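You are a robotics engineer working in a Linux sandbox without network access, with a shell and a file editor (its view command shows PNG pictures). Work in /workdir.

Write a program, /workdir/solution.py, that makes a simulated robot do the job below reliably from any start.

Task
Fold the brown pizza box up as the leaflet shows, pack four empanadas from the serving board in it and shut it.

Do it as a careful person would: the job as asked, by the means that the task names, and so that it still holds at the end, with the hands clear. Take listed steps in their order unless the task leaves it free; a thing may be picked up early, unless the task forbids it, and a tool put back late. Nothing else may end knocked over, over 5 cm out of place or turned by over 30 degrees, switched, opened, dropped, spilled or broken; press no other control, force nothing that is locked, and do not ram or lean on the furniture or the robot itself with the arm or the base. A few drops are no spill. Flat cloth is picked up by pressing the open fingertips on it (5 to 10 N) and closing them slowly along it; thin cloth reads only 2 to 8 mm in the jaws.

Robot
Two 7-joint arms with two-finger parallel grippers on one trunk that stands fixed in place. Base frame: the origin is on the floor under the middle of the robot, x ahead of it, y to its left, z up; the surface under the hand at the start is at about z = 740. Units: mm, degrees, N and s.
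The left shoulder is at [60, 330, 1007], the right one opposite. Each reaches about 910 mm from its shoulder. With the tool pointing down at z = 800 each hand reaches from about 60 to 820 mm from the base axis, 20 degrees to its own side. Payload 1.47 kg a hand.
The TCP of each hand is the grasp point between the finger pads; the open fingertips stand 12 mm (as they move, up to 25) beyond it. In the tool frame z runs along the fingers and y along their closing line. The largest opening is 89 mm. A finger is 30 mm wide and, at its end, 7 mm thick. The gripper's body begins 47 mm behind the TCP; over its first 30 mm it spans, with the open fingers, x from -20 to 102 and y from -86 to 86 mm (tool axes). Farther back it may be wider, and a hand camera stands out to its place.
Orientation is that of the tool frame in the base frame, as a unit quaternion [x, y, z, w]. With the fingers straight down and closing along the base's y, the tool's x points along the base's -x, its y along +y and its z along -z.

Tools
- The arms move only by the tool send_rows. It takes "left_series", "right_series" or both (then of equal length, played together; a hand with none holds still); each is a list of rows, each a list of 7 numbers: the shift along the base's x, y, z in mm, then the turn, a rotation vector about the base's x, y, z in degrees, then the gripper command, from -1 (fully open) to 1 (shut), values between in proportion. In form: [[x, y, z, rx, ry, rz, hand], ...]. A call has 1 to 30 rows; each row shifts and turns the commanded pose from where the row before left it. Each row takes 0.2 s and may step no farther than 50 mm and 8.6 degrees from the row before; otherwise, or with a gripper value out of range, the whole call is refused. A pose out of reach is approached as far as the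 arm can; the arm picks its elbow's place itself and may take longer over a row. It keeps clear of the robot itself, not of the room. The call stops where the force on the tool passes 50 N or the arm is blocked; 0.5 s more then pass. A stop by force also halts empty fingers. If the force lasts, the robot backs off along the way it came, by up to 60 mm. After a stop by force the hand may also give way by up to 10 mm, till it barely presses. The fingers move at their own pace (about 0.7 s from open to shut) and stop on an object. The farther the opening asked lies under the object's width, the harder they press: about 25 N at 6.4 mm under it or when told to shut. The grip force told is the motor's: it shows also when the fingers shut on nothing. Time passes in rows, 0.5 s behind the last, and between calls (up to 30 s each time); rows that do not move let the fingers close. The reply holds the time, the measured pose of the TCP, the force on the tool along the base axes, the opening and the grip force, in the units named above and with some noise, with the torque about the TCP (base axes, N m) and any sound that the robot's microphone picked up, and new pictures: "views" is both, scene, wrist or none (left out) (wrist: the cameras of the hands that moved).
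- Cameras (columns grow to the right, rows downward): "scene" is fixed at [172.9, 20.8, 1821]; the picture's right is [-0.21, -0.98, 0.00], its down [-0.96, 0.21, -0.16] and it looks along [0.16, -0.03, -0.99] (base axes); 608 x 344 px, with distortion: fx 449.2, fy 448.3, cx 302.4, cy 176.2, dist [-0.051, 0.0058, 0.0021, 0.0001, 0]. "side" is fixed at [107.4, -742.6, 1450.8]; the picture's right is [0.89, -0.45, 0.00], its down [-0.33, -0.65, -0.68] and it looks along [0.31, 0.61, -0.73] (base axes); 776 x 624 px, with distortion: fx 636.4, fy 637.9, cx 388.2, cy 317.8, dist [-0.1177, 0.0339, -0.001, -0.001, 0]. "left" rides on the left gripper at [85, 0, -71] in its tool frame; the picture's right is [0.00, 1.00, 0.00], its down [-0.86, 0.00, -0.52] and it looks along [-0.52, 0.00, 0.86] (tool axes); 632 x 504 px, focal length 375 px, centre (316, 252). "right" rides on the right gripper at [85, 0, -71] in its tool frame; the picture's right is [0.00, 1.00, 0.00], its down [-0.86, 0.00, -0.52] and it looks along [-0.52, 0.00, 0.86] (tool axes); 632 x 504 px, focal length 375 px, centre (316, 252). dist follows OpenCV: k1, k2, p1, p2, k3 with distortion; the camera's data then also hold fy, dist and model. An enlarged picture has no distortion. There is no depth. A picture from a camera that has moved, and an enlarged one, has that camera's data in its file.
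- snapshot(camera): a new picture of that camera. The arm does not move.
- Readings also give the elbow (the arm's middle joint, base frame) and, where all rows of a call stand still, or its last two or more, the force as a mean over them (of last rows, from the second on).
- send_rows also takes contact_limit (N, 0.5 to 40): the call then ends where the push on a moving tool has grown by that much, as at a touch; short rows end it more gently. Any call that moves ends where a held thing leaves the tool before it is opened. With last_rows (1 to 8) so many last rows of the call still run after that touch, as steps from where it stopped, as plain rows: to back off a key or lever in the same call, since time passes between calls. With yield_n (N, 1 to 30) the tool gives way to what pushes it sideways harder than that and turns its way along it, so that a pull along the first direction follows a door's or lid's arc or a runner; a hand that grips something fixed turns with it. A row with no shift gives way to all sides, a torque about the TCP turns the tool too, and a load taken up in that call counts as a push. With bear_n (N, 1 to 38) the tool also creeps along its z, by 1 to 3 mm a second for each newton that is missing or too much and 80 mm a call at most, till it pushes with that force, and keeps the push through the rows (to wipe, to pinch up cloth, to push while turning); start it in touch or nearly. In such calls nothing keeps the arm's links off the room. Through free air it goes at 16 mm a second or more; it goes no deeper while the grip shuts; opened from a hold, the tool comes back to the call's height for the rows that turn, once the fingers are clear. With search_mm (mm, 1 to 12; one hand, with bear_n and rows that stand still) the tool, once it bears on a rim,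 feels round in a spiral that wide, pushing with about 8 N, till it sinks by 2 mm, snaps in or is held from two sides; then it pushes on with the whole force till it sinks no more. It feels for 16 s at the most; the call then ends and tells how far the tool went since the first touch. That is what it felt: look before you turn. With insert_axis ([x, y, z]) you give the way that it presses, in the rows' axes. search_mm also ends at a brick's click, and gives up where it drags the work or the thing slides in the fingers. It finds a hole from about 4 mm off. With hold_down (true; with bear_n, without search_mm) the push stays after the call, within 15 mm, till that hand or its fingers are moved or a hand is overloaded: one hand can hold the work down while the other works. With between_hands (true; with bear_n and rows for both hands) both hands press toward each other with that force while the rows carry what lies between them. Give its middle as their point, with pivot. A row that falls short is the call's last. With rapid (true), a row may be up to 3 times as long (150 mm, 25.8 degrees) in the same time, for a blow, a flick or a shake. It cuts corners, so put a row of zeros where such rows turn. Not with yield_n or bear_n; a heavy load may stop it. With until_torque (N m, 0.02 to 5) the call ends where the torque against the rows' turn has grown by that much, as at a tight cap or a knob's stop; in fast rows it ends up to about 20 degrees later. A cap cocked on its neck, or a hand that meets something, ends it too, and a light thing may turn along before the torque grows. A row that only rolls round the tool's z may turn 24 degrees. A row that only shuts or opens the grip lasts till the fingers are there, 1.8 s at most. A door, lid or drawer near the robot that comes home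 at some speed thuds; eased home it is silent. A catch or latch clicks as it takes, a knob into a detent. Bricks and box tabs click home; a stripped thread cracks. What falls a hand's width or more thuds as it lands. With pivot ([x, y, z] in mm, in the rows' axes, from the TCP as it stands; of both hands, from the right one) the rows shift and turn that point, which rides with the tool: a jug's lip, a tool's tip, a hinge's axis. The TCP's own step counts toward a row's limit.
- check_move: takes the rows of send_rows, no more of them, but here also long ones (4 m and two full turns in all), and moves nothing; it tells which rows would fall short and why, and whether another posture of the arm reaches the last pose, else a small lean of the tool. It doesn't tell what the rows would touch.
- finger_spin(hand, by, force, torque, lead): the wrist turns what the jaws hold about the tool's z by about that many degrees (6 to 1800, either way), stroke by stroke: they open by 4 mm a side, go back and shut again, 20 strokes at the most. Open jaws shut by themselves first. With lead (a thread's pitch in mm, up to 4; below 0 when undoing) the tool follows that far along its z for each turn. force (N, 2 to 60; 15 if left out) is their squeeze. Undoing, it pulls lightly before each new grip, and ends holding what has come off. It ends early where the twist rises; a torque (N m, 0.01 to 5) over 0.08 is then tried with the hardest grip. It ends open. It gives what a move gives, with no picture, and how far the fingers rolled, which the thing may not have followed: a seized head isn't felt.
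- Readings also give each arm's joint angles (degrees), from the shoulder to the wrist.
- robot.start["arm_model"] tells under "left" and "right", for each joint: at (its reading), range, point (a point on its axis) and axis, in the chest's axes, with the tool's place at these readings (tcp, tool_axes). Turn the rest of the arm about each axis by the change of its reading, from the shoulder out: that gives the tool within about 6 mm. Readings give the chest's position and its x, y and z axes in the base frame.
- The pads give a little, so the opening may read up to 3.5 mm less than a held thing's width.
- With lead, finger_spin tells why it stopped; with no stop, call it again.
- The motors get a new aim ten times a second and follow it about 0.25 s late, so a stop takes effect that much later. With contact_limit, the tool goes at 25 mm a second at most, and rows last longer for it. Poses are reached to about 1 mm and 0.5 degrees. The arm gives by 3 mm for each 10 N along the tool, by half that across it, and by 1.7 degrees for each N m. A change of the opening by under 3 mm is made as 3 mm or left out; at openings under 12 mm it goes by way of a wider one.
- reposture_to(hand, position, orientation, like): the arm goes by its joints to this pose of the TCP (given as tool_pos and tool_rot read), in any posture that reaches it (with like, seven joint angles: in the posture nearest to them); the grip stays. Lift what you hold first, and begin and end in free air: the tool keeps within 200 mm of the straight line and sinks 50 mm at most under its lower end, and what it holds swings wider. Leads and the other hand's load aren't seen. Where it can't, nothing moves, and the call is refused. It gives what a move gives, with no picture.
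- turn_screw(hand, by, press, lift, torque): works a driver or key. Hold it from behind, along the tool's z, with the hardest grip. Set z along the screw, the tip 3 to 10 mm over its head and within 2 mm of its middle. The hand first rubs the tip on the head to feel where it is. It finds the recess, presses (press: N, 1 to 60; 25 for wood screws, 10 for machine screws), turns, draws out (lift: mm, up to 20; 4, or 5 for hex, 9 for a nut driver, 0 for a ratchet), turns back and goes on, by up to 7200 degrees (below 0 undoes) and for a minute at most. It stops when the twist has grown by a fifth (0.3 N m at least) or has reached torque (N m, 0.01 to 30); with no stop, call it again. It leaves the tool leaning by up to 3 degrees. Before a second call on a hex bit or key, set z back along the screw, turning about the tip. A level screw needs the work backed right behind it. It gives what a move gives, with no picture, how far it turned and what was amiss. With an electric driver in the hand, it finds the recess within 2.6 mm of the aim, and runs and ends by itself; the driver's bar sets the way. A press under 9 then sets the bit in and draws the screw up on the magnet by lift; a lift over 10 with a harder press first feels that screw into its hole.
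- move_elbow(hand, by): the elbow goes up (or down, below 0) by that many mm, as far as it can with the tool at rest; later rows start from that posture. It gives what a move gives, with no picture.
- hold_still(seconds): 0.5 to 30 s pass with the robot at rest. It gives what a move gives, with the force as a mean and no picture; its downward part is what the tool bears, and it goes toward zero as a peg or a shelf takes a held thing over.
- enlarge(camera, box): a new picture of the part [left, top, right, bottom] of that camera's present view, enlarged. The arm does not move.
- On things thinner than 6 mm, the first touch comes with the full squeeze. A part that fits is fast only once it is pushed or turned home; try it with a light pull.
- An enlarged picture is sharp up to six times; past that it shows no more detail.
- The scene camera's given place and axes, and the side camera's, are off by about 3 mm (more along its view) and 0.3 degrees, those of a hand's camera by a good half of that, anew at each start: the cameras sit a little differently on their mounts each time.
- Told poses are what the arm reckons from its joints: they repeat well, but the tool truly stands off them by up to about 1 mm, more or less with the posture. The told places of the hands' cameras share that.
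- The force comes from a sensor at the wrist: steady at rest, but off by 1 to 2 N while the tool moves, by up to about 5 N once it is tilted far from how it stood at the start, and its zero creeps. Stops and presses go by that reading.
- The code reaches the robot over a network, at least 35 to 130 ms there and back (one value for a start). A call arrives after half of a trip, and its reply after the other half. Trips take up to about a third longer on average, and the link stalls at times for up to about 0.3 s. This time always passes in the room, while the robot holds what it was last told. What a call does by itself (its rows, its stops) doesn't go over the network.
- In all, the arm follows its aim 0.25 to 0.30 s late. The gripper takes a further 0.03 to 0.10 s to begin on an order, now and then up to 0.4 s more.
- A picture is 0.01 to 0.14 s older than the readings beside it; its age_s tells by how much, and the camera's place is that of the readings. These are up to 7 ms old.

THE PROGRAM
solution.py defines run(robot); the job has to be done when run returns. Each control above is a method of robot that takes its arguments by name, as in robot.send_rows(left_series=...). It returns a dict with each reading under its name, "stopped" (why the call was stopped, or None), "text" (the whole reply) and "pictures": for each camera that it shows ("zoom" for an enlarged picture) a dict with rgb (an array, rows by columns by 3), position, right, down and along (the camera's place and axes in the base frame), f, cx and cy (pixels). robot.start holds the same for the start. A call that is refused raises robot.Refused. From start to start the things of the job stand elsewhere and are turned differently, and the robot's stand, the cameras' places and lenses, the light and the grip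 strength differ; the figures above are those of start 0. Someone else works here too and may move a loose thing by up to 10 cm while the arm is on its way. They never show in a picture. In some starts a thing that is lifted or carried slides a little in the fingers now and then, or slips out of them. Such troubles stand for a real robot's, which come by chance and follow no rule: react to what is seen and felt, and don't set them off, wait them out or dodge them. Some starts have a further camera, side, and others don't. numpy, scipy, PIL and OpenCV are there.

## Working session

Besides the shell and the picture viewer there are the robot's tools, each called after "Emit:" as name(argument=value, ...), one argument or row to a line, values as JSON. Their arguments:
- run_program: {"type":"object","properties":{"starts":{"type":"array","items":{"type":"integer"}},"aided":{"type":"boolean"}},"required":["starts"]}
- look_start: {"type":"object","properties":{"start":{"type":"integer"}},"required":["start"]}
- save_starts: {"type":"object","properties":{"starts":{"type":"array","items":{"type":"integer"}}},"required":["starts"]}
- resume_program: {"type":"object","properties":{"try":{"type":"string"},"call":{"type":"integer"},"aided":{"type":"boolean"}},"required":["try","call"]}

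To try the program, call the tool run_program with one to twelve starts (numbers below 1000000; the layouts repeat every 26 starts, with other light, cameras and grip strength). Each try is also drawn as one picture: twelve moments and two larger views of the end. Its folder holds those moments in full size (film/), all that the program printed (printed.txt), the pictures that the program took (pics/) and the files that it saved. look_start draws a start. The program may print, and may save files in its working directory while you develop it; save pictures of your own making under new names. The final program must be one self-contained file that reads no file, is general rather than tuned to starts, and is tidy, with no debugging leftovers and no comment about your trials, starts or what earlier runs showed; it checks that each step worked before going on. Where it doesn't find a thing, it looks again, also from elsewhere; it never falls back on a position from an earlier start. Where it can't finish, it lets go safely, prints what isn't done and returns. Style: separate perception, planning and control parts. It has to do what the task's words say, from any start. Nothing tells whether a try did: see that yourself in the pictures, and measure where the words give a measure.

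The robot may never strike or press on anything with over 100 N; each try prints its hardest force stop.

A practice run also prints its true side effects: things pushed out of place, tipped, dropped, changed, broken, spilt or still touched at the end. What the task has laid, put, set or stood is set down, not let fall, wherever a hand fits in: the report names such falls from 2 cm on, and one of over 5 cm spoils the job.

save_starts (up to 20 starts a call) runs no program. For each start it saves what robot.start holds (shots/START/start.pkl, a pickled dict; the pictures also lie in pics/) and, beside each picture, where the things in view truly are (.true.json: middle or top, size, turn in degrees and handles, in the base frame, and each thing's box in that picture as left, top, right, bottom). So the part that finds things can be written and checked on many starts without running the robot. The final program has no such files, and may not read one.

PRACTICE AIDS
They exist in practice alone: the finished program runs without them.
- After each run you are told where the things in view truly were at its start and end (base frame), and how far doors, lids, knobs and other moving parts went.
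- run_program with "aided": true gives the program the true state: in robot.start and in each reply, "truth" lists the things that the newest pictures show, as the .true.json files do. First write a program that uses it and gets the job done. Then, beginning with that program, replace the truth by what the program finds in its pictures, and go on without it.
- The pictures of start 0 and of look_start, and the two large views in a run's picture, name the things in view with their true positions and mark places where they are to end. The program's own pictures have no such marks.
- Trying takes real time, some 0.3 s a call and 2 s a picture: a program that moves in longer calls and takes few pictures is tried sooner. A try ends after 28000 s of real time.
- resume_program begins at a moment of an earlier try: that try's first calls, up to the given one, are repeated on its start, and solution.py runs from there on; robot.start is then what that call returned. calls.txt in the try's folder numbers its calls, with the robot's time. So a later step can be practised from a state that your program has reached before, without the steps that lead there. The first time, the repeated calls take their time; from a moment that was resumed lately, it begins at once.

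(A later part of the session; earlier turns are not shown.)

```bash
cd /workdir && cat src/p4_job.py
```

```text
class Step(NamedTuple):
    """A step of the job: where it is done, how, which creases it moves, and what it must achieve."""
    name: str
    station: str
    act: object
    creases: tuple
    done: object


class Job:
    """The steps of the job, each checked and, if need be, repeated."""

    TRIES = 4
    HOLD_FORCE, BRACE_FORCE, SLIDE_FORCE = 30, 5, 12
    SLIP_ALLOWANCE = 1.25
    LOCKED_FRONT = {"front wall": 89.5, "wall top": 90, "inner wall": 90, "near side": 89.4, "far side": 89.4,
                    "near front ear": 88, "far front ear": 88}

    def __init__(self, robot):
        self.rig = Rig(robot)
        self.eyes = Eyes(robot, self.rig.offsets)
        self.box = self.room = self.holder = None
        self.locked = ()
        self.views = []

    def steps(self):
        def folded(name, station, act, creases, least, also=()):
            return Step(name, station, act, (*creases, *also), lambda: all(self.box[c] > least for c in creases))

        def ears(end):
            return [ear_name(side, end) for side in (NEAR, FAR)]

        return [
            *(folded(f"folding the {side_name(side)} up", side_name(side), partial(self.fold_side, side),
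                     [side_name(side)], 72, [ear_name(side, FRONT), ear_name(side, BACK)]) for side in (FAR, NEAR)),
            folded("folding the back ears in", "back ears", partial(self.fold_ears, BACK), ears(BACK), 75),
            folded("folding the front ears in", "front", partial(self.fold_ears, FRONT), ears(FRONT), 75),
            Step("folding and locking the front wall", "front", self.fold_front, ("front wall", "wall top"),
                 lambda: bool(self.locked)),
            folded("raising the back wall", "lid", self.raise_back_wall, ["back wall"], 18, ["lid"]),
            *(folded(f"folding the lid's {wing_name(side)}", "lid", partial(self.fold_wing, side),
                     [wing_name(side)], 82) for side in (FAR, NEAR)),
            folded("folding the lid's flap", "lid", self.fold_flap, ["flap"], 35, ["back wall", "lid"]),
            Step("packing four empanadas", "packing", self.pack, (), lambda: len(self.sort_empanadas()[0]) == 4),
            Step("shutting the box", "closing", self.shut, ("lid",), lambda: self.box["lid"] > 82),
        ]

    def run(self):
        steps = self.steps()
        while steps and self.carry_out(steps[0]):
            steps.pop(0)
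        self.let_go()
        print("Not done: " + "; ".join(step.name for step in steps) if steps else "The box is packed and shut.")

    def carry_out(self, step):
        fresh = self.room is not None
        for _ in range(self.TRIES):
            try:
                if not fresh:
                    self.survey(step.creases if self.box else ())
                    if step.done():
                        return True
                self.place(step.station)
                step.act()
                self.survey(step.creases)
                if step.done():
                    return True
                raise Failed("the pictures don't show it done")
            except Failed as trouble:
                print(f"Trouble with {step.name}: {trouble}")
                self.let_go()
                fresh = False
        return False

    def let_go(self):
        """Free both hands and draw them back from the box."""
        rig = self.rig
        for hand in sorted(HANDS, key=lambda hand: hand in rig.holding):
            try:
                if hand in rig.holding:
                    rig.release(hand)
                elif rig.tip_height(hand) < 230:
                    rig.sync(hand)
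                    pose = rig.told[hand].opened(min(OPEN, rig.opening(hand) + 14))
                    back = pose.moved(-70 * pose.rotation[:, 2])
                    rig.move(**{hand: [pose.slow(3), back, rig.above(hand, back, 70)]}, step=20)
            except Failed as trouble:
                print(f"Trouble drawing the {hand} hand back: {trouble}")
        self.holder = None

    # Looking

    def survey(self, unsure=()):
        """Overlook the table with each free hand, and find the box and what stands round it."""
        hands = [hand for hand in HANDS if hand not in self.rig.holding]
        x = float(np.clip(self.box["x"] + 20, 400, 500)) if self.box else 470.0
        for shift in (0, -70, 50):
            for hand in hands:
                self.rig.travel(hand, lookout(hand, x + shift))
            self.views = [self.eyes.look(hand, overview=True) for hand in hands]
            fit = self.box and track_box(self.views, self.box, self.locked, unsure)
            if not (fit and fit.sure()):
                extra = [self.eyes.look("scene")] if shift else []
                found = find_box(self.views + extra, self.box or Box({"x": x, "y": 0, "yaw": 180})).box
                fit = track_box(self.views, found, self.locked, unsure)
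            if fit.sure():
                self.box = fit.box
                if len(hands) == len(HANDS):
                    self.room = Room(self.views, self.box)
                return
        raise Failed("the box can't be made out")

    def look(self, hand, unsure=()):
        """Measure the box again from where a hand stands, just before it touches."""
        view = self.eyes.look(hand)
        fit = track_box([view], self.box, self.locked, unsure)
        if fit.contradicted():
            raise Failed("the box isn't as expected")
        moved = np.linalg.norm(fit.box.origin - self.box.origin) + 2 * abs(wrap(fit.box["yaw"] - self.box["yaw"]))
        self.box = fit.box
        if moved > 25:
            raise Failed("the box has moved")
        return view

    def calibrate(self):
        """Learn how the hand cameras sit, and how the arms disagree, by looking at the blank from all round."""
        fits = {}
        for hand, poses in CALIBRATION_POSES.items():
            home, views = self.rig.told[hand], []
            for pose in poses:
                self.travel(hand, pose)
                views.append(self.look(hand))
            self.rig.travel(hand, home)
            views.append(self.look(hand))
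            fits[hand] = Fit(views, self.box, {"x": 5, "y": 5, "yaw": 2})
            if fits[hand].support() < 0.85:
                raise Failed("the pictures of the blank disagree")
        offset = fits["left"].box.origin - fits["right"].box.origin
        if np.linalg.norm(offset) > 7:
            raise Failed("the blank has moved")
        self.rig.offsets.update(left=offset / 2, right=-offset / 2)
        self.eyes.mounts = {hand: fits[hand].mounts[hand] for hand in HANDS}

    def expect(self, angles):
        self.box = self.box.changed(angles)

    # Moving in the box frame

    def move(self, **arguments):
        return self.rig.move(**{name: [pose.on(self.box) for pose in value] if name in HANDS else value
                                for name, value in arguments.items()})

    def travel(self, hand, pose):
        self.rig.travel(hand, pose.on(self.box))

    def force(self, hand):
        return self.rig.force(hand) @ self.box.axes

    def approach(self, hand, pose):
        """Bring a hand to just above pose, looking on the way and feeling for walls in the way."""
        self.rig.travel(hand, self.rig.above(hand, pose.on(self.box), 190))
        self.look(hand)
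        self.move(**{hand: [pose.moved(70 * W)]})
        if self.move(**{hand: [pose.moved(4 * W)]}, step=5, contact_limit=5):
            raise Failed(f"the {hand} hand met something on its way down")

    def hold(self, hand, pose, against=np.zeros(3)):
        """Hold the base down with one hand, braced against a push, unless it is held there already."""
        if self.holder is not pose:
            self.unhold()
            self.approach(hand, pose)
            self.rig.hold(hand, pose.on(self.box), self.HOLD_FORCE, -self.BRACE_FORCE * self.box.axes @ against)
            self.holder = pose

    def unhold(self):
        """End any hold, and look round with both hands."""
        if self.rig.holding:
            for hand in HANDS:
                self.rig.release(hand)
            self.holder = None
            self.survey()

    # Sliding the box to where the hands can work on it

    def place(self, station):
        if any(pose is self.holder for _, pose in STATIONS[station]):
            return
        self.unhold()
        for _ in range(4):
            if self.locked:
                movers = [("left", front_jaws(-18.5, 25, 11.5))]
            else:
                flat = self.box["front wall"] + self.box["wall top"] + self.box["inner wall"] < 10
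                movers = [("left", presser(0, -135 if flat else -30, 270, 6, 0)), ("right", presser(0, 200, 90, 0, 0))]
            goal = Placer(self.rig.arms, self.room).choose(self.box, station, movers)
            if goal is None:
                break
            self.slide(dict(movers), goal)
            self.survey()
        if not self.eyes.mounts:
            self.calibrate()

    def slide(self, movers, goal):
        """Slide the box to goal: a tray by its front wall, a blank under a fingertip of each hand."""
        for hand, pose in movers.items():
            self.approach(hand, pose)
        start = self.box
        change = {"x": goal["x"] - start["x"], "y": goal["y"] - start["y"], "yaw": wrap(goal["yaw"] - start["yaw"])}
        count = math.ceil((math.hypot(change["x"], change["y"]) + 3.5 * abs(change["yaw"])) / 10) + 1
        boxes = [start.changed({name: start[name] + share * change[name] for name in change})
                 for share in np.linspace(0, 1 if self.locked else self.SLIP_ALLOWANCE, count + 1)]

        if self.locked:
            pose = movers["left"]
            self.rig.move(left=[pose.on(start).slow(5), pose.opened(0).on(start).slow(5),
                                *(pose.opened(0).on(box) for box in boxes)])
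        else:
            ways = {hand: [self.rig.pressed(hand, pose.on(box), self.SLIDE_FORCE) for box in boxes]
                    for hand, pose in movers.items()}
            self.rig.move(**{hand: [way[0].slow(6)] for hand, way in ways.items()})
            self.rig.move(**{hand: [way[0].slow(4), *way] for hand, way in ways.items()}, bear_n=self.SLIDE_FORCE)
        self.box = goal
        ends = {hand: pose.on(boxes[-1]) for hand, pose in movers.items()}
        self.rig.move(**{hand: [pose.moved(2 * W).slow(5), pose.moved(65 * W), self.rig.above(hand, pose, 130)]
                         for hand, pose in ends.items()})

    # Folding

    def lift_edge(self, hand, pusher, out, crease, length, push, top):
        """Lift a flat panel by pressing the fingers' narrow side on its cut edge and swinging it up.

        pusher(distance, w) is the pose at that distance from the crease, in the direction out.
        """
        for _ in range(4):
            self.travel(hand, pusher(length + 7, 130))
            self.look(hand, [crease])
            start = max(0.0, self.box[crease])
            edge = length * cos(start)
            self.move(**{hand: [pusher(length + 7, 4)]})
            if start > 35:
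                return
            self.rig.tare(hand)
            away = unit((self.rig.told[hand].position - self.rig.arms[hand].shoulder) * [1, 1, 0])
            rise = -0.2 * (self.box.axes @ out) @ away
            pose = pusher(edge - push / 3, -0.8 + rise * push * 2 / 3)
            self.move(**{hand: [pusher(length + 7, -0.4).slow(5), pusher(edge + 1, -0.8).slow(4), pose.slow(4)]})
            for _ in range(4):
                force = self.force(hand)
                if force @ out > push - 1.5 and force[2] < 5:
                    break
                more = np.clip(push - force @ out, 0, 8)
                pose = pose.moved(-out * self.rig.GIVE * more + W * (rise * more + 0.4 * (force[2] - 2)))
                self.move(**{hand: [pose]}, step=2)
            self.move(**{hand: [pose.moved(out * (length * cos(a) - edge) + W * (length * (sin(a) - sin(start)) + 0.5))
                                for a in np.arange(start + 4, top + 1, 4)]})
            if self.force(hand) @ out > 2:
                return
            self.move(**{hand: [pusher(length + 7, length * sin(top)), pusher(length + 7, 130)]})
        raise Failed(f"the {crease} slips off the fingers")

    def fold_side(self, side):
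        """Lift a side and press it right over, so that it springs back to about upright."""
        pusher = partial(side_pusher, side)
        self.hold("left", side_holder(side), against=-side * U)
        self.lift_edge("right", pusher, side * U, side_name(side), SIDE_HEIGHT, push=15, top=52)
        self.expect({side_name(side): 82, ear_name(side, FRONT): -30, ear_name(side, BACK): -30})
        self.move(right=[pusher(13, 36), pusher(-10, 36), pusher(-44, 36)], step=5)
        for out, w, force in ((-53, 28, 12), (-57, 23, 18), (-59, 20, 22), (-60, 17, 25), (-60, 13, 25)):
            self.rig.move(right=[self.rig.pressed("right", pusher(out, w).on(self.box), force)], step=4)
            if self.rig.tip_height("right") < 18.6 or np.linalg.norm(self.force("right")) > 40:
                break
        self.move(right=[pusher(-48, 36), pusher(-15, 38), pusher(0, 38).slow(4), pusher(14, 38).slow(6),
                         pusher(25, 45)], step=8)
        self.move(right=[pusher(35, 150)])
        self.rig.release("left")
        self.holder = None

    def fold_ears(self, end):
        """Sweep both ears at one end well past square, so that they stay about square."""
        hand, holder = ("right", ("left", BACK_EAR_HOLDER)) if end == BACK else ("left", ("right", FRONT_HOLDER, V))
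        self.hold(*holder)
        for side in (NEAR, FAR):
            name, pusher = ear_name(side, end), partial(ear_pusher, side, end)
            if self.box[name] > 75:
                continue
            self.travel(hand, pusher(-78, 58, 150))
            self.look(hand, [name])
            self.expect({name: 86})
            self.move(**{hand: [pusher(-78, 58), *map(pusher, np.linspace(-65, 148, 19))]})
            self.move(**{hand: [*map(pusher, np.linspace(138, 35, 10)), pusher(35, 46, 150)]})

    def fold_front(self):
        """Raise the front wall, roll the inner wall over the ears and press its tabs into their slots."""
        self.hold("right", FRONT_HOLDER, against=V)
        if self.rolled() < 30:
            self.crease_wall_top()
        self.travel("left", front_jaws(70, 170))
        self.look("left", ["front wall", "wall top"])
        if self.rolled() < 30:
            raise Failed("the front wall's top hasn't creased")
        if self.rolled() < 80:
            self.roll_inner_wall()
        elif self.rolled() < 150:
            self.catch_inner_wall()
        else:
            self.move(left=[front_jaws(-33, 90, 15), front_jaws(-33, 31, 15)], step=10)
        self.expect({"front wall": 45, "wall top": 50, "inner wall": 35})
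        self.move(left=[front_jaws(-26, 22, 3), front_jaws(-16, 16, 2)], step=4)
        for u in (0, 45, -70, 0):
            self.lock_front(u)
< truncated lines 311-328 >
...))
        self.look("left", ["front wall"])
        start = self.box["front wall"]
        if start < 20:
            raise Failed("the front wall fell back")

        def behind(out, w):
            return front_jaws(out - 50, w, out)

        self.move(left=[behind(112 * cos(start) + 3, 125), behind(112 * cos(start) + 3, 100 * sin(start) - 9),
                        *(behind(100 * cos(a) + 1.5, 100 * sin(a) - 11) for a in np.arange(start + 2, 84, 5)),
                        behind(11, 88)])
        self.move(left=[behind(11, 40), top_folder(84, 0, 19).slow(5)], step=12)
        self.expect({"front wall": 24, "wall top": 48})
        self.move(left=[top_folder(84 - 78 * s, 20 * s ** 2, 19 - 3 * s, min(4, 12 * s))
                        for s in np.linspace(0.05, 1, 24)])
        self.move(left=[top_folder(6 + 24 * s, 20 - 20 * s, 16 + 29 * s) for s in np.linspace(0.12, 1, 8)]
                  + [top_folder(30, 0, 45).moved(100 * W)], step=25)

    def roll_inner_wall(self):
        """Push the front wall upright and the inner wall over the ears, then fold it down with a fingertip."""
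        wall, top = self.box["front wall"], self.rolled()
        start = top_roller(wall, top).moved(-12 * V)
        self.move(left=[start.moved(60 * W), start])
        self.expect({"front wall": 38, "wall top": 52, "inner wall": 3})
        self.move(left=[top_roller(wall + (89 - wall) * s, top + (92 - top) * s ** 2) for s in np.linspace(0, 1, 26)])
        self.move(left=[front_jaws(-28, 52, 26).slow(12)])
        self.move(left=[front_jaws(-33, 43, 26), front_jaws(-35, 36, 20)], step=3)
        if self.force("left")[1] < -4:
            raise Failed("the inner wall has slipped from under the finger")
        self.move(left=[front_jaws(-33, 31, 5).slow(4)])

    def catch_inner_wall(self):
        """With both its creases soft already: push the front wall up with one finger, the other above the inner wall."""
        wall = self.box["front wall"]
        self.move(left=[top_catcher(wall, 45).moved([0, -12, 90]), top_catcher(wall, 45).moved(-12 * V)], step=20)
        self.move(left=[top_catcher(wall + (88 - wall) * s, 45 - 20 * s) for s in np.linspace(0, 1, 12)])
        self.move(left=[front_jaws(-33, 31, 4).slow(10)])

    def lock_front(self, u):
        """Pinch the inner wall upright at its foot, then press the wall's top down, u mm from the pinch."""
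        pinch = front_jaws(-18, 6, 2).opened(0)
        self.move(left=[front_jaws(-27, 22, 4).slow(3), front_jaws(-27, 6, 4).slow(6), pinch.slow(6)])
        for _ in range(4):
            pinch = pinch.moved(-4 * V)
            self.move(left=[pinch.slow(3)])
            if self.rig.opening("left") < 13:
                break
        if not 6 < self.rig.opening("left") < 13:
            raise Failed("the inner wall won't go down")
        self.expect(self.LOCKED_FRONT)
        above = front_jaws(-4, 60).moved(u * U)
        self.move(left=[pinch.opened(20).slow(5), front_jaws(-14, 60, 7), above.slow(4)], step=15)
        self.move(left=[above.moved(-7 * W), above.moved(-17 * W).slow(8)], step=10)
        self.move(left=[above.moved(10 * W)], step=10)

    def pinched(self, what):
        if not 1.2 < self.rig.opening("right") < 6:
            raise Failed(f"the jaws have missed the {what}")

    def raise_back_wall(self):
        """Lift the lid's end off the table, take it by the flap and swing the back wall up."""
        self.hold("left", LID_HOLDER)
        length = FLAP_V + FLAP_LENGTH - LID_V
        if self.box["back wall"] + self.box["lid"] < 8:
            self.lift_edge("right", lid_pusher, V, "lid", length, push=10, top=36)
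            self.expect({"lid": 14})
            self.move(right=[lid_pusher(length + 7, length * sin(30)), lid_pusher(length + 7, 170)], step=12)
        self.travel("right", lid_pusher(length + 7, 200))
        self.look("right", ["lid"])
        wall, lid = self.box["back wall"], self.box["lid"]
        if wall + lid < 6.5:
            raise Failed("the lid fell back")
        jaws = partial(flap_jaws, opening=30, elevation=max(35, wall + lid))
        self.move(right=[jaws(wall, lid + 25, 0, -50), jaws(wall, lid + 5, 0, -40), jaws(wall, lid, 0, -15)])
        self.move(right=[jaws(wall, lid, 0, 24)], step=10)
        self.move(right=[jaws(wall + 2, max(lid, 20), 0, 24), flap_jaws(wall + 2, max(lid, 20), 8, 24).slow(5)], step=10)
        self.pinched("flap")
        self.expect({"back wall": 32, "lid": 17})
        self.move(right=[flap_jaws(4 + 16 * s, 22 + 24 * s, 8 - 8 * s, 24) for s in np.linspace(0, 1, 9)]
                  + [flap_jaws(20 + 72 * s, 46 - 36 * s, -14 * s, 24 - 2 * s) for s in np.linspace(0.08, 1, 14)])
        self.move(right=[flap_jaws(92 - 42 * s, 10 + 15 * s, 14 * s - 14, 22 + 2 * s) for s in np.linspace(0.1, 1, 10)])
        self.move(right=[flap_jaws(46, 25, 0, 24, 40).slow(6), flap_jaws(44, 24, 0, -70, 40)], step=15)

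    def fold_wing(self, side):
        """Turn a wing in with the jaws, then squeeze it flat on the lid, so that it stays square."""
        name = wing_name(side)
        self.hold("left", LID_HOLDER)

        def posed(maker):
            return partial(maker, self.box["back wall"], self.box["lid"], side)

        self.travel("right", posed(wing_jaws)(60, 255, 40))
        self.move(right=[posed(wing_jaws)(self.box[name], 200, 40)])
        self.look("right")
        if self.box[name] < 58:
            jaws, start = posed(wing_jaws), max(0.0, self.box[name])
            self.move(right=[jaws(start, 170, 40), jaws(start, 121, 40)], step=20)
            self.move(right=[jaws(start, 121).slow(4)])
            self.pinched(name)
            self.expect({name: 66})
            self.move(right=[jaws(a, 121) for a in np.linspace(start + 7, 132, 18)])
            self.move(right=[jaws(a, 121) for a in np.linspace(125, 70, 8)])
            self.move(right=[jaws(70, 121, 25).slow(4), jaws(70, 200, 25)], step=25)
        self.move(right=[posed(wing_squeezer)(35, 200), posed(wing_squeezer)(48, 175)])
        self.look("right")
        squeezer = posed(wing_squeezer)
        self.expect({name: 90})
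        self.move(right=[squeezer(48)], step=20)
        self.move(right=[squeezer(11), squeezer(5, rear=0, front=32)], step=5)
        self.move(right=[squeezer(-10, rear=0, front=29)], step=5)
        self.move(right=[squeezer(-10, rear=3, front=3).slow(4)])
        self.move(right=[squeezer(-10, rear=-5).slow(6), squeezer(5, rear=-6).slow(3), squeezer(22).slow(6),
                         squeezer(48), squeezer(40, 190), squeezer(-50, 260)])

    def fold_flap(self):
        """Take the flap by its end and turn it in past square."""
        self.hold("left", LID_HOLDER)
        self.travel("right", flap_jaws(*self.lid_angles(), -90, 40))
        self.look("right")
        wall, lid, flap = self.lid_angles()
        self.move(right=[flap_jaws(wall, lid, flap, -30, 40), flap_jaws(wall, lid, flap, 24, 40)], step=15)
        self.move(right=[flap_jaws(wall, lid, flap, 24).slow(5)])
        self.pinched("flap")
        self.expect({"flap": 50, "back wall": 26})
        self.move(right=[flap_jaws(20, 2, a, 24) for a in np.linspace(flap + 12, 104, 13)])
        self.move(right=[flap_jaws(20 + (wall - 20) * s, 2 + (lid - 2) * s, 104 - 47 * s, 24)
                         for s in np.linspace(0.15, 1, 7)])
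        self.move(right=[flap_jaws(wall, lid, 57, 24, 40).slow(5), flap_jaws(wall, lid, 57, -70, 40)], step=20)

    def lid_angles(self):
        return self.box["back wall"], self.box["lid"], self.box["flap"]

    # Packing

    BOARD_Z, FLOOR_Z = TABLE_Z + 12, TABLE_Z + CARD
    FIRST_GRIP, GRIP_FORCE = 44.5, 1.2

    def in_box(self, point):
        u, v, _ = self.box.to_local(point)
        return abs(u) < SIDE_U and abs(v) < WALL_V

    def sort_empanadas(self):
        """The empanadas in the latest survey: those in their slots, by slot, and the others."""
        seen = []
        for view in self.views:
            seen += [e for e in find_empanadas(view, self.BOARD_Z) if not self.in_box(e.foot)]
            seen += [e for e in find_empanadas(view, self.FLOOR_Z) if self.in_box(e.foot)]
        packed, loose, taken = {}, [], []
        for empanada in sorted(seen, key=lambda e: -e.score):
            if len(taken) == 4 or any(np.linalg.norm(empanada.foot - foot) < 32 for foot in taken):
                continue
            taken.append(empanada.foot)
            offsets = np.abs(self.box.to_local(empanada.foot)[:2] - SLOTS)
            slot = SLOTS[np.argmin(offsets.sum(1))]
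            askew = abs(wrap(2 * (empanada.yaw - self.box["yaw"]))) / 2
            if offsets.max(1).min() < 14 and askew < 18:
                packed[slot] = empanada
            else:
                loose.append(empanada)
        return packed, loose

    def pack(self):
        for _ in range(7):
            packed, loose = self.sort_empanadas()
            if len(packed) == 4:
                return
            if not loose:
                self.search_table()
                packed, loose = self.sort_empanadas()
            if not loose:
                raise Failed("an empanada is missing")
            slot = next(slot for slot in SLOTS if slot not in packed)
            self.carry(min(loose, key=lambda e: np.linalg.norm(e.foot - self.box.origin)), slot)
            self.survey()

    def search_table(self):
        """Add pictures from other places to the latest survey."""
        self.views.append(self.eyes.look("scene"))
        for x, y in ((560, 330), (380, 400), (470, 20)):
            self.rig.travel("left", Pose(np.array([x, y, 1130.0]), tool_down(0, -15), OPEN))
            self.views.append(self.eyes.look("left"))

    def measure_empanada(self, empanada):
        """Look at an empanada from right above it; returns it and the azimuth at which to take it."""
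        for _ in range(3):
            azimuth = grasp_azimuth(self.rig.arms["left"], self.room, empanada)
            self.rig.travel("left", tips_at(empanada.foot + 135 * W, tool_down(azimuth), OPEN))
            view = self.eyes.look("left")
            x, y, _ = empanada.foot
            ring = view.project(empanada.foot + np.array([[34 * heading(empanada.yaw + a) for a in (70, 110, 250, 290)]]))
            z = self.FLOOR_Z if self.in_box(empanada.foot) else \
                TABLE_Z if view.sample(view.table, ring).mean() > 0.6 else self.BOARD_Z
            found = find_empanadas(view, z, 1.0, (x - 110, x + 110), (y - 110, y + 110))
            if not found:
                break
            before, empanada = empanada, min(found, key=lambda e: np.linalg.norm(e.foot - empanada.foot))
            if np.linalg.norm((empanada.foot - before.foot)[:2]) < 15:
                return empanada, azimuth + wrap(2 * (empanada.yaw - azimuth)) / 2
        raise Failed("the empanada isn't where it was")

    def grip_gently(self):
        """Close on an empanada, each time a little farther, till the grip carries it; returns the opening asked."""
        for asked in np.arange(self.FIRST_GRIP, self.FIRST_GRIP - 5, -0.7):
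            self.rig.grip("left", asked + 6)
            if self.rig.grip("left", asked) > self.GRIP_FORCE:
                return asked
        raise Failed("the jaws have missed the empanada")

    def carry(self, empanada, slot):
        empanada, azimuth = self.measure_empanada(empanada)
        rig = self.rig

        def at(foot, height, angle, opening):
            return tips_at(foot + height * W, tool_down(angle), 46).opened(opening)

        rig.move(left=[at(empanada.foot, 45, azimuth, 62)])
        if rig.move(left=[at(empanada.foot, 4, azimuth, 62)], step=5, contact_limit=2.5):
            raise Failed("the fingers met something beside the empanada")
        grip = self.grip_gently()
        high = 72 + TABLE_Z - empanada.foot[2]
        rig.move(left=[at(empanada.foot, 14, azimuth, grip).slow(2), at(empanada.foot, high, azimuth, grip)],
                 step=20, carrying=True)

        def target():
            foot = self.box.to_base((*slot, CARD))
            middle = outward(rig.arms["left"], foot)
            return foot, middle + wrap(self.box["yaw"] + 180 - middle)

        foot, angle = target()
        midway = at((foot + empanada.foot) / 2, high, (azimuth + angle) / 2, grip)
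        rig.move(left=[midway, at(foot, 70, angle, grip)], step=30, carrying=True)
        try:
            self.look("left")
        except Failed:
            rig.move(left=[midway, at(empanada.foot, high, azimuth, grip), at(empanada.foot, 4, azimuth, grip)],
                     step=20, carrying=True)
            raise
        foot, angle = target()
        rig.move(left=[at(foot, 70, angle, grip), at(foot, 10, angle, grip), at(foot, 4, angle, grip).slow(3)],
                 step=15, carrying=True)
        rig.move(left=[at(foot, 4, angle, 54).slow(4), at(foot, 130, angle, 54)], step=25)

    # Shutting

    def shut(self):
        """Push the lid over with one hand while the other steers the flap in behind the front wall."""
        self.travel("left", flap_guide(-190, 170))
        wall, lid, _ = self.lid_angles()
        self.travel("right", lid_closer(wall, lid, 0).moved([0, 60, 130]))
        self.look("right")
        wall, lid, _ = self.lid_angles()
        first = lid_closer(wall, lid, 0)
        self.move(right=[first.moved([0, 20, 40]), first.moved(15 * V)])
        self.move(right=[first], step=8)
        self.move(right=[lid_closer(wall + (92 - wall) * s, lid + (30 - lid) * s, 128 - 60 * max(0, s - 0.55))
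                         for s in np.linspace(0.05, 1, 20)])
        self.move(right=[lid_closer(92, 30 + 20 * s, 101 - 20 * s, s) for s in np.linspace(0.2, 1, 5)])
        self.move(right=[lid_closer(92, 50 + 15 * s, 81 - 11 * s, 1 + s) for s in np.linspace(0.2, 1, 5)])
        if self.force("right")[2] > 9:
            raise Failed("the wings have caught on the sides")
        tips = [flap_crease(91, 65) - FLAP_LENGTH * slope(a) for a in np.linspace(26, 80, 10)]
        self.move(left=[flap_guide(tips[0][1] - 15, tips[0][2] - 12)])
        self.move(left=[flap_guide(v + 1, w - 12) for _, v, w in tips])
        self.move(left=[flap_guide(-64, 58).slow(5)], right=[lid_closer(91, 76, 70, 3, 8).slow(5)])
        self.move(left=[flap_guide(-70, 58).slow(5)], right=[lid_closer(91, 83, 70, 4, 2).slow(5)])
        press = presser(-25, -55, 270, 12, 0, w=50)
        self.move(left=[flap_guide(-90, 62), flap_guide(-90, 110), press.moved(37 * W)], step=15)
        self.expect({"back wall": 88, "lid": 92, "flap": 88})
        self.move(left=[press.moved(10 * W).slow(5), press.slow(6)])
        caught = self.force("left")[2] > 8
        self.move(left=[press.moved(37 * W), flap_guide(-150, 180)],
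                  right=[tips_at((25, 30, 100), tool_down(90)), tips_at((25, 150, 190), tool_down(90))], step=20)
        if caught:
            raise Failed("the flap has caught on the front wall")


def run(robot):
    Job(robot).run()
```

```bash
cd /workdir && sed -n 305,332p src/p4_job.py; cat fl.sh lg.sh; for s in 7 2; do grep '^G' runs/045_start$s/log.txt | sed -E 's/^G \(([^)]*)\) [0-9]+ /\1|/' | awk -F'|' '{if($1!=p){printf "\n%s: ",$1; p=$1}; printf "%s ", $2}'; done
```

```text
        else:
            self.move(left=[front_jaws(-33, 90, 15), front_jaws(-33, 31, 15)], step=10)
        self.expect({"front wall": 45, "wall top": 50, "inner wall": 35})
        self.move(left=[front_jaws(-26, 22, 3), front_jaws(-16, 16, 2)], step=4)
        for u in (0, 45, -70, 0):
            self.lock_front(u)
            if self.rig.clicks >= 2:
                self.locked = tuple(self.LOCKED_FRONT)
                self.move(left=[front_jaws(-4, 150)])
                return
            self.move(left=[front_jaws(-30, 70, 8), front_jaws(-30, 22, 6)], step=10)
        raise Failed("the tabs don't click into their slots")

    def rolled(self):
        return self.box["wall top"] + self.box["inner wall"]

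    def crease_wall_top(self):
        """Stand the front panels up, then press the front wall down again while the inner wall stays upright."""
        if self.box["front wall"] < 20:
            self.lift_edge("left", front_pusher, -V, "front wall", 100, push=15, top=52)
            self.expect({"front wall": 33})
            self.move(left=[front_pusher(35, 80), front_pusher(15, 82)], step=9)
            self.move(left=[front_pusher(50, 78), front_pusher(95, 70), front_pusher(105, 130)], step=9)
        self.travel("left", front_jaws(60, 150, 110))
        self.look("left", ["front wall"])
        start = self.box["front wall"]
        if start < 20:
            raise Failed("the front wall fell back")
#!/bin/bash
# fl.sh RUN STEPWORD NLINES : compact log from a step on
awk -v w="STEP.*$2" '$0 ~ w {p=1} p' runs/$1/log.txt | grep -v -E "lift_edge|travel|approach|hold<|let_go|release" | sed -E -e 's/ t[0-9]+ send/ /' -e 's/[nf]be=[0-9]+ ?//g' -e 's/<[a-z_]*//g' -e 's/STOP stopped in row ([0-9]+).*held thing.*/LEFT\1/' -e 's/ TRUE/ T/' -e 's/ o0.0//' | cut -c1-${W:-150} | head -${3:-30}
#!/bin/bash
# lg.sh RUN FROM TO : log lines between calls, without travels
awk -v a=$2 -v b=$3 '{n=($1 ~ /^[0-9]+$/)?$1:n} n>=a && n<=b' runs/$1/log.txt | grep -vE "travel<|approach<.*F\[-?[01] -?[01] -?[01]\]" | sed -E -e 's/ t[0-9]+ send/ /' -e 's/ TRUE/ T/' -e "${4:-s/x/x/}" | cut -c1-${W:-200}

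'one', 43.5: 44.8/3.1^44.8/2.7 44.5/4.5^44.5/4.5 44.8/4.0^44.8/3.7 44.8/3.9^44.8/2.8 44.8/4.3^44.8/5.0 44.8/3.5^44.8/3.5 44.8/4.5^44.8/4.0 44.8/3.5^44.8/3.4 44.8/3.1^44.8/2.8 44.5/3.9^44.8/4.3 44.8/3.3^44.8/3.8 44.8/3.6^44.1/0.7L 44.1/0.9L^44.1/1.5 44.1/0.2^44.1/0.6 44.1/1.5^44.1/1.7 44.1/1.0^44.1/1.1 44.1/2.0^44.1/1.8 44.1/1.2^44.1/0.9 
'one', 44.3: 45.2/2.4^45.2/3.0 45.2/2.5^45.2/2.9 45.2/2.0^45.2/2.8 45.2/2.8^45.2/2.4 45.2/2.7^45.2/2.5 45.2/2.9^44.8/2.8 45.2/3.0^45.2/2.8 45.2/2.5^45.2/2.5 45.2/3.3^44.8/3.4 45.2/2.7^45.2/2.4 45.2/3.3^44.8/2.6 45.2/2.7^45.2/2.8 45.2/3.0^45.2/3.2 45.2/2.8^45.2/2.9 45.2/2.9^45.2/3.2 45.2/3.3^45.2/3.0 45.2/2.3^45.2/2.4 45.2/3.1^45.2/3.0 
'moving', 43.5: 44.5/4.5^44.5/4.2 44.8/3.9^44.8/3.4 44.8/3.3^44.8/2.7 44.8/4.1^44.8/4.5 44.8/3.9^44.8/3.4 44.8/5.1^44.8/4.5 44.8/3.4^44.8/3.1 44.8/3.1^44.8/3.0 44.8/4.2^44.8/4.5 44.8/2.9^44.8/3.7 44.8/3.1^44.8/3.2 44.5/4.1^44.5/4.0 44.8/3.2^44.8/3.2 44.8/3.3^44.8/3.1 44.8/3.9^44.8/4.2 44.8/2.9^44.8/3.2 44.8/3.6^44.8/3.1 44.8/4.5^44.8/4.3 
'again', 43.5: 44.5/3.6>44.5/4.2>44.5/4.4>44.5/4.1 44.8/3.8>44.8/3.7>44.8/3.4>44.8/3.9 44.1/10.2>43.7/0.6L>43.7/1.2>43.7/1.1 44.1/0.5>44.1/0.6>44.1/1.1>44.1/0.7 44.1/0.6>44.1/0.5>44.1/0.1>44.1/0.0 44.1/0.2>44.1/0.3>44.1/0.6>44.1/0.5 43.7/1.2>43.7/1.5>43.7/1.5>43.7/0.7 43.7/0.2>44.1/0.1>44.1/0.7>44.1/0.3 44.1/0.5>44.1/0.4>44.1/0.2>44.1/0.4 44.1/0.5>44.1/0.0>44.1/0.9>44.1/0.5 43.7/1.1>43.7/1.4>43.7/1.0>43.7/1.3 44.1/0.6>44.1/0.7>44.1/0.3>44.1/0.8 44.1/0.4>44.1/0.5>44.1/0.2>44.1/0.9 44.1/0.1>44.1/0.3>44.1/0.4>44.1/0.7 43.7/1.1>43.7/1.1>43.7/0.9>43.7/1.4 44.1/0.6>44.1/0.4>44.1/0.5>44.1/0.8 44.1/0.5>44.1/0.8>44.1/1.3>44.1/0.3 44.1/0.9>44.1/0.2>44.1/0.4>44.1/0.1 
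'one', 43.5: 44.7/3.3^44.7/3.0 44.7/3.8^44.7/2.8 44.7/2.9^44.7/3.3 44.7/2.8^44.7/2.7 52.7/0.0^44.1/0.5L 43.7/1.7^43.7/2.0 44.1/1.2^44.1/1.0 43.7/1.0L^43.7/0.9 44.1/0.9^44.1/1.1 43.7/1.4^43.7/1.0 44.1/1.3^44.1/1.4 44.3/0.6^44.3/0.9 44.1/1.4^44.1/0.9 44.1/0.9^44.1/0.6 43.7/2.0^43.7/1.4 44.1/0.7^44.1/1.0 44.1/1.0^44.1/0.8 43.7/1.3^43.7/1.6 
'one', 44.3: 45.1/3.5L^44.7/3.1 44.3/3.0^44.3/3.7 45.1/2.2^45.1/1.8 45.1/2.2^45.1/2.4 44.7/2.3^44.7/2.2 44.3/2.9^44.3/3.0 45.1/2.0^45.1/2.7 45.1/2.4^45.1/2.2 44.7/3.1^44.7/2.8 44.7/2.9^44.7/2.5 44.3/4.0^44.3/3.8 45.1/2.3^45.1/2.4 45.1/2.3^45.1/2.7 45.1/2.1^45.1/2.7 44.7/3.1^44.7/2.6 44.7/3.4^44.7/3.6 45.1/1.7^45.1/2.1 45.1/2.4^45.1/2.0 
'moving', 43.5: 44.7/3.7^44.7/3.1 44.7/3.4^44.7/3.1 44.7/3.4^44.7/2.4 44.7/3.0^44.7/3.1 44.7/2.9^44.7/3.3 44.7/3.0^44.7/2.9 43.7/0.2L^43.7/1.1 43.7/0.1^44.1/0.9 44.1/0.2^44.1/0.7 43.7/1.1^43.7/1.3 43.7/0.7^43.7/0.7 44.1/0.2^44.1/1.0 43.7/1.5^43.7/1.3 43.7/0.1^43.7/0.6 44.1/0.3^44.1/0.6 43.7/1.4^43.7/1.0 44.1/0.7^43.7/0.6 44.1/0.4^44.1/0.9 
'again', 43.5: 44.7/3.3>44.7/3.5>44.7/3.8>44.7/3.3 44.7/3.3>44.7/2.8>44.7/2.6>44.7/2.9 44.7/2.3>44.7/3.2>44.7/2.8>44.7/2.7 44.7/2.9>44.7/3.1>44.7/2.8>44.7/2.8 44.7/3.2>44.7/2.6>44.7/3.0>44.7/3.4 43.7/0.2L>44.1/0.4>44.1/1.4>44.1/1.4 44.1/0.7>44.1/0.3>44.1/0.4>44.1/0.3 43.7/1.0>43.7/1.4>43.7/1.3>43.7/1.5 44.1/0.7>44.1/0.9>44.1/0.6>44.1/0.4 44.1/0.4>44.1/0.7>44.1/0.4>44.1/0.3 43.7/0.8>43.7/1.2>43.7/1.1>43.7/1.3 44.1/0.4>44.1/1.0>44.1/0.6>44.1/1.1 44.1/1.1>44.1/0.1>44.1/0.3>44.1/0.5 43.7/1.2>43.7/1.1>43.7/1.2>43.7/1.7 44.1/0.9>44.1/0.9>44.1/0.9>44.1/1.2 44.1/0.0>44.1/0.7>44.1/0.9>44.1/0.0 43.7/2.1>43.7/1.3>43.7/1.1>43.7/1.0 44.1/0.7>44.1/1.0>44.1/1.2>44.1/0.8 
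```

```bash
cd /workdir && cat h_mix.py; cat dev.py
```

```text
def grip_test(job):
    rig = job.rig; job.survey()
    loose = sorted(job.sort_empanadas()[1], key=lambda e: e.foot[0])
    for e, (mode, o) in zip(loose, [('one', 43.5), ('one', 44.3), ('moving', 43.5), ('again', 43.5)]):
        e, az = job.measure_empanada(e)
        at = lambda h, o: tips_at(e.foot + h * W, tool_down(az), 46).opened(o)
        rig.move(left=[at(45, 62)]); rig.move(left=[at(4, 62)], step=5, contact_limit=2.5)
        g = 1 - 2 * o / OPEN
        def send(rows, tag=''):
            t0 = rig.reply['clock']; r = rig.reply = rig.robot.r.send_rows(left_series=rows)
            out.append('%s%.1f/%.1f%s' % (tag, r['left_opening'], r['left_gripper_force'], 'L' if r['stopped'] else '')); return r
        for rep in range(18):
            out = []
            send([[0, 0, 0, 0, 0, 0, 1 - 2 * 50 / OPEN]]); out = []
            if mode == 'moving': send([[0, 0, 0.5 * s, 0, 0, 0, g] for s in (1, -1, 1, -1)])
            else: send([[0, 0, 0, 0, 0, 0, g]])
            if mode == 'again':
                for _ in range(3): send([[0, 0, 0, 0, 0, 0, g]], '>')
            else: send([[0, 0, 3 * s, 0, 0, 0, g] for s in (1, 1, 1, -1, -1, -1)], '^')
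            log('G', (mode, o), rep, ''.join(out))
            rig.sync('left'); rig.told['left'] = rig.told['left'].opened(62); rig.move(left=[at(4, 62)])
        rig.move(left=[at(130, 62)])
def HOOK(job):
    x, y = job.rig.robot.truth['box']['centre'][:2] if 'box' in job.rig.robot.truth else (0, 0)
    if (round(x), round(y)) in ((390, -146), (370, -91)): return grip_test(job)
    if (round(x), round(y)) in ((564, -193), (439, -190)):
        def fail(u):
            del job.lock_front; raise Failed('TEST')
        job.lock_front = fail
    job.run()


# ================= DEV WRAPPER =================
import sys, time, pickle, zlib, base64, traceback, builtins
STATE = None; STOP_AFTER = None; HOOK = None
np.set_printoptions(suppress=True, linewidth=250)
def log(*a):
    with open('log.txt', 'a') as f: f.write(' '.join(map(str, a)) + '\n')
def print(*a):
    log('PRINT', *a); builtins.print(*a)
TN = {'near side': 'right side', 'far side': 'left side', 'near front ear': 'right front ear', 'far front ear': 'left front ear',
      'near back ear': 'right back ear', 'far back ear': 'left back ear', 'near wing': 'right lid wing', 'far wing': 'left lid wing', 'flap': 'lid flap'}
SH = {'near side': 'ns', 'far side': 'fs', 'near front ear': 'nfe', 'far front ear': 'ffe', 'near back ear': 'nbe', 'far back ear': 'fbe', 'near wing': 'nw', 'far wing': 'fw',
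      'flap': 'flap', 'front wall': 'front', 'wall top': 'top', 'inner wall': 'inner', 'back wall': 'bw', 'lid': 'lid'}
def r1(v, n=0): return '[' + ' '.join('%.*f' % (n, x) for x in v) + ']'
class Proxy:
    def __init__(s, robot, n=0):
        s.r = robot; s.n = n; s.start = robot.start; s.Refused = robot.Refused; s.truth = {}; s.last = []; s.job = None; s.note(robot.start); s.t0 = time.time()
    def note(s, rep):
        s.fresh = {}
        for t in rep.get('truth') or []:
            if t['name'] == 'empanada': s.fresh.setdefault('emp', []).append(t)
            else: s.fresh[t['name'].replace('brown pizza box', '').strip() or 'box'] = t
        s.truth.update(s.fresh)
    def angles(s):
        return ' '.join('%s=%.0f' % (SH[k], s.fresh[TN.get(k, k)]['now']) for k in SH if k not in s.job.locked and TN.get(k, k) in s.fresh and abs(s.fresh[TN.get(k, k)].get('now') or 0) > 1.5)
    def __getattr__(s, name):
        def call(**k):
            where = '<'.join('%s' % f.name for f in reversed(traceback.extract_stack()[:-1]) if f.name not in ('move', 'call', 'run', 'carry_out', '<module>', '<listcomp>') and 'solution' in f.filename)
            where = '<'.join(dict.fromkeys(where.split('<')))[:26]
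            try: rep = getattr(s.r, name)(**k)
            except s.Refused as e:
                log('REFUSED', name, where, e); raise
            s.n += 1; s.note(rep)
            if name in ('snapshot', 'enlarge'): return rep
            hands = [h for h in HANDS if h + '_series' in k or k.get('hand') == h]
            out = '%d t%.0f %s %s' % (s.n, rep['clock'], name[:4] + ('*%d' % len(k[hands[0] + '_series']) if name == 'send_rows' else ''), where)
            box = s.job.box
            for h in HANDS:
                if h in hands or h in s.job.rig.holding and abs(rep[h + '_ft_force'][2] - 30) > 5:
                    p = np.array(rep[h + '_tool_pos']) - s.job.rig.offsets[h]; R = Rotation.from_quat(rep[h + '_tool_rot']).as_matrix(); F = np.array(rep[h + '_ft_force'])
                    tip = p + R[:, 2] * tip_length(rep[h + '_opening'])
                    if box: tip, F = box.to_local(tip), F @ box.axes
                    out += ' |%s %s F%s o%.1f' % (h[0], r1(tip), r1(F), rep[h + '_opening']) + (' g%.1f' % rep[h + '_gripper_force'] if 1 < rep[h + '_gripper_force'] < 15 else '')
                    q = np.array(rep[h + '_joint angles']); a = s.job.rig.arms[h]; m = np.minimum(q - a.low, a.high - q)
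                    if m.min() < 4: out += ' q%d!' % (m.argmin() + 1)
            heard = re.findall('heard:.*', rep['text'])
            extra = rep['stopped'] or ('OUT OF REACH ' + rep['text'][:200] if 'out of reach' in rep['text'] else '')
            now = s.angles().split(); new = [a for a in now if a not in s.last]; s.last = now
            log(out, *new, *heard, ('STOP ' + extra[:150]) if extra else '')
            return rep
        return call
HOLDERS = {'FRONT_HOLDER': FRONT_HOLDER, 'BACK_EAR_HOLDER': BACK_EAR_HOLDER, 'LID_HOLDER': LID_HOLDER}
class DevJob(Job):
    states = {}; fits = []
    def report(s, tag):
        P = s.rig.robot; b = s.box
        if b is None: return
        n = P.n
        if P.truth and (b['back wall'] + b['lid'] > 5 or 3 < b['front wall'] < 85): P.snapshot(camera='side' if 'side' in P.start.get('pictures', {}) or STATE else 'scene')
        out = '  %d %s box(%.1f %.1f %.1f) ' % (n, tag, b['x'], b['y'], b['yaw']) + ' '.join('%s=%.0f' % (SH[k], b[k]) for k in SH if abs(b[k]) > 1.5 and k not in s.locked)
        t = P.fresh.get('box')
        if t and abs(P.truth.get('lid', {}).get('now') or 0) < 45:
            out += ' TRUE(%.1f %.1f %.1f)' % (*t['centre'][:2], t['yaw'] % 360)
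        log(out, '|| ' + P.angles() if P.fresh else '')
        s.fits.append((n, tag, dict(b.values), dict(s.eyes.mounts), dict(s.rig.offsets))); pickle.dump(s.fits, open('fits.pkl', 'wb'))
    def survey(s, *a, **k):
        try: return Job.survey(s, *a, **k)
        finally: s.report('survey'); s.save()
    def look(s, *a, **k):
        try: return Job.look(s, *a, **k)
        finally: s.report('look')
    def calibrate(s):
        Job.calibrate(s); s.report('calib'); log('  mounts', {k: r1(v, 2) for k, v in s.eyes.mounts.items()}, r1(s.rig.offsets['left'], 2)); s.save()
    def slide(s, movers, goal):
        log('  SLIDE to', goal['x'], goal['y'], goal['yaw']); Job.slide(s, movers, goal)
    def save(s):
        if s.box is None or s.room is None: return
        st = dict(offsets=s.rig.offsets, box=s.box.values, mounts=s.eyes.mounts, lights=s.eyes.lights, locked=s.locked, room=s.room.__dict__, step=getattr(s, 'now', None), n=s.rig.robot.n,
                  told={h: tuple(p) for h, p in s.rig.told.items()}, holding={h: tuple(p) for h, p in s.rig.holding.items()}, holder=next((k for k, v in HOLDERS.items() if v is s.holder), None))
        s.states[st['n']] = base64.b64encode(zlib.compress(pickle.dumps(st))).decode(); pickle.dump(s.states, open('states.pkl', 'wb'))
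    def load(s, st):
        s.rig.offsets.update(st['offsets']); s.box = Box(st['box']); s.eyes.mounts = st['mounts']; s.eyes.lights = st.get('lights') or {k: (v, 80.) for k, v in st['tints'].items()}; s.locked = st['locked']; s.room = Room.__new__(Room); s.room.__dict__ = st['room']
        s.rig.told = {h: Pose(*p) for h, p in st['told'].items()}; s.rig.holding = {h: Pose(*p) for h, p in st['holding'].items()}; s.holder = HOLDERS.get(st['holder'])
        s.rig.robot.n = st['n']; s.skip = st['step']
    def steps(s):
        steps = Job.steps(s); names = [t.name for t in steps]
        if STOP_AFTER: steps = steps[:1 + [STOP_AFTER in n for n in names].index(True)]
        if getattr(s, 'skip', None):
            steps = steps[names.index(s.skip):]
            if not s.rig.holding: s.survey()
            if steps[0].done(): steps = steps[1:]
        return steps
    def carry_out(s, step):
        s.now = step.name; log('STEP', step.name, 'call', s.rig.robot.n, 'wall %.0f' % (time.time() - s.rig.robot.t0))
        return Job.carry_out(s, step)
def run(robot):
    P = Proxy(robot); job = P.job = DevJob(P)
    if STATE: job.load(pickle.loads(zlib.decompress(base64.b64decode(STATE))))
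    try: HOOK(job) if HOOK else job.run()
    except Exception:
        print(traceback.format_exc()[-900:])
```

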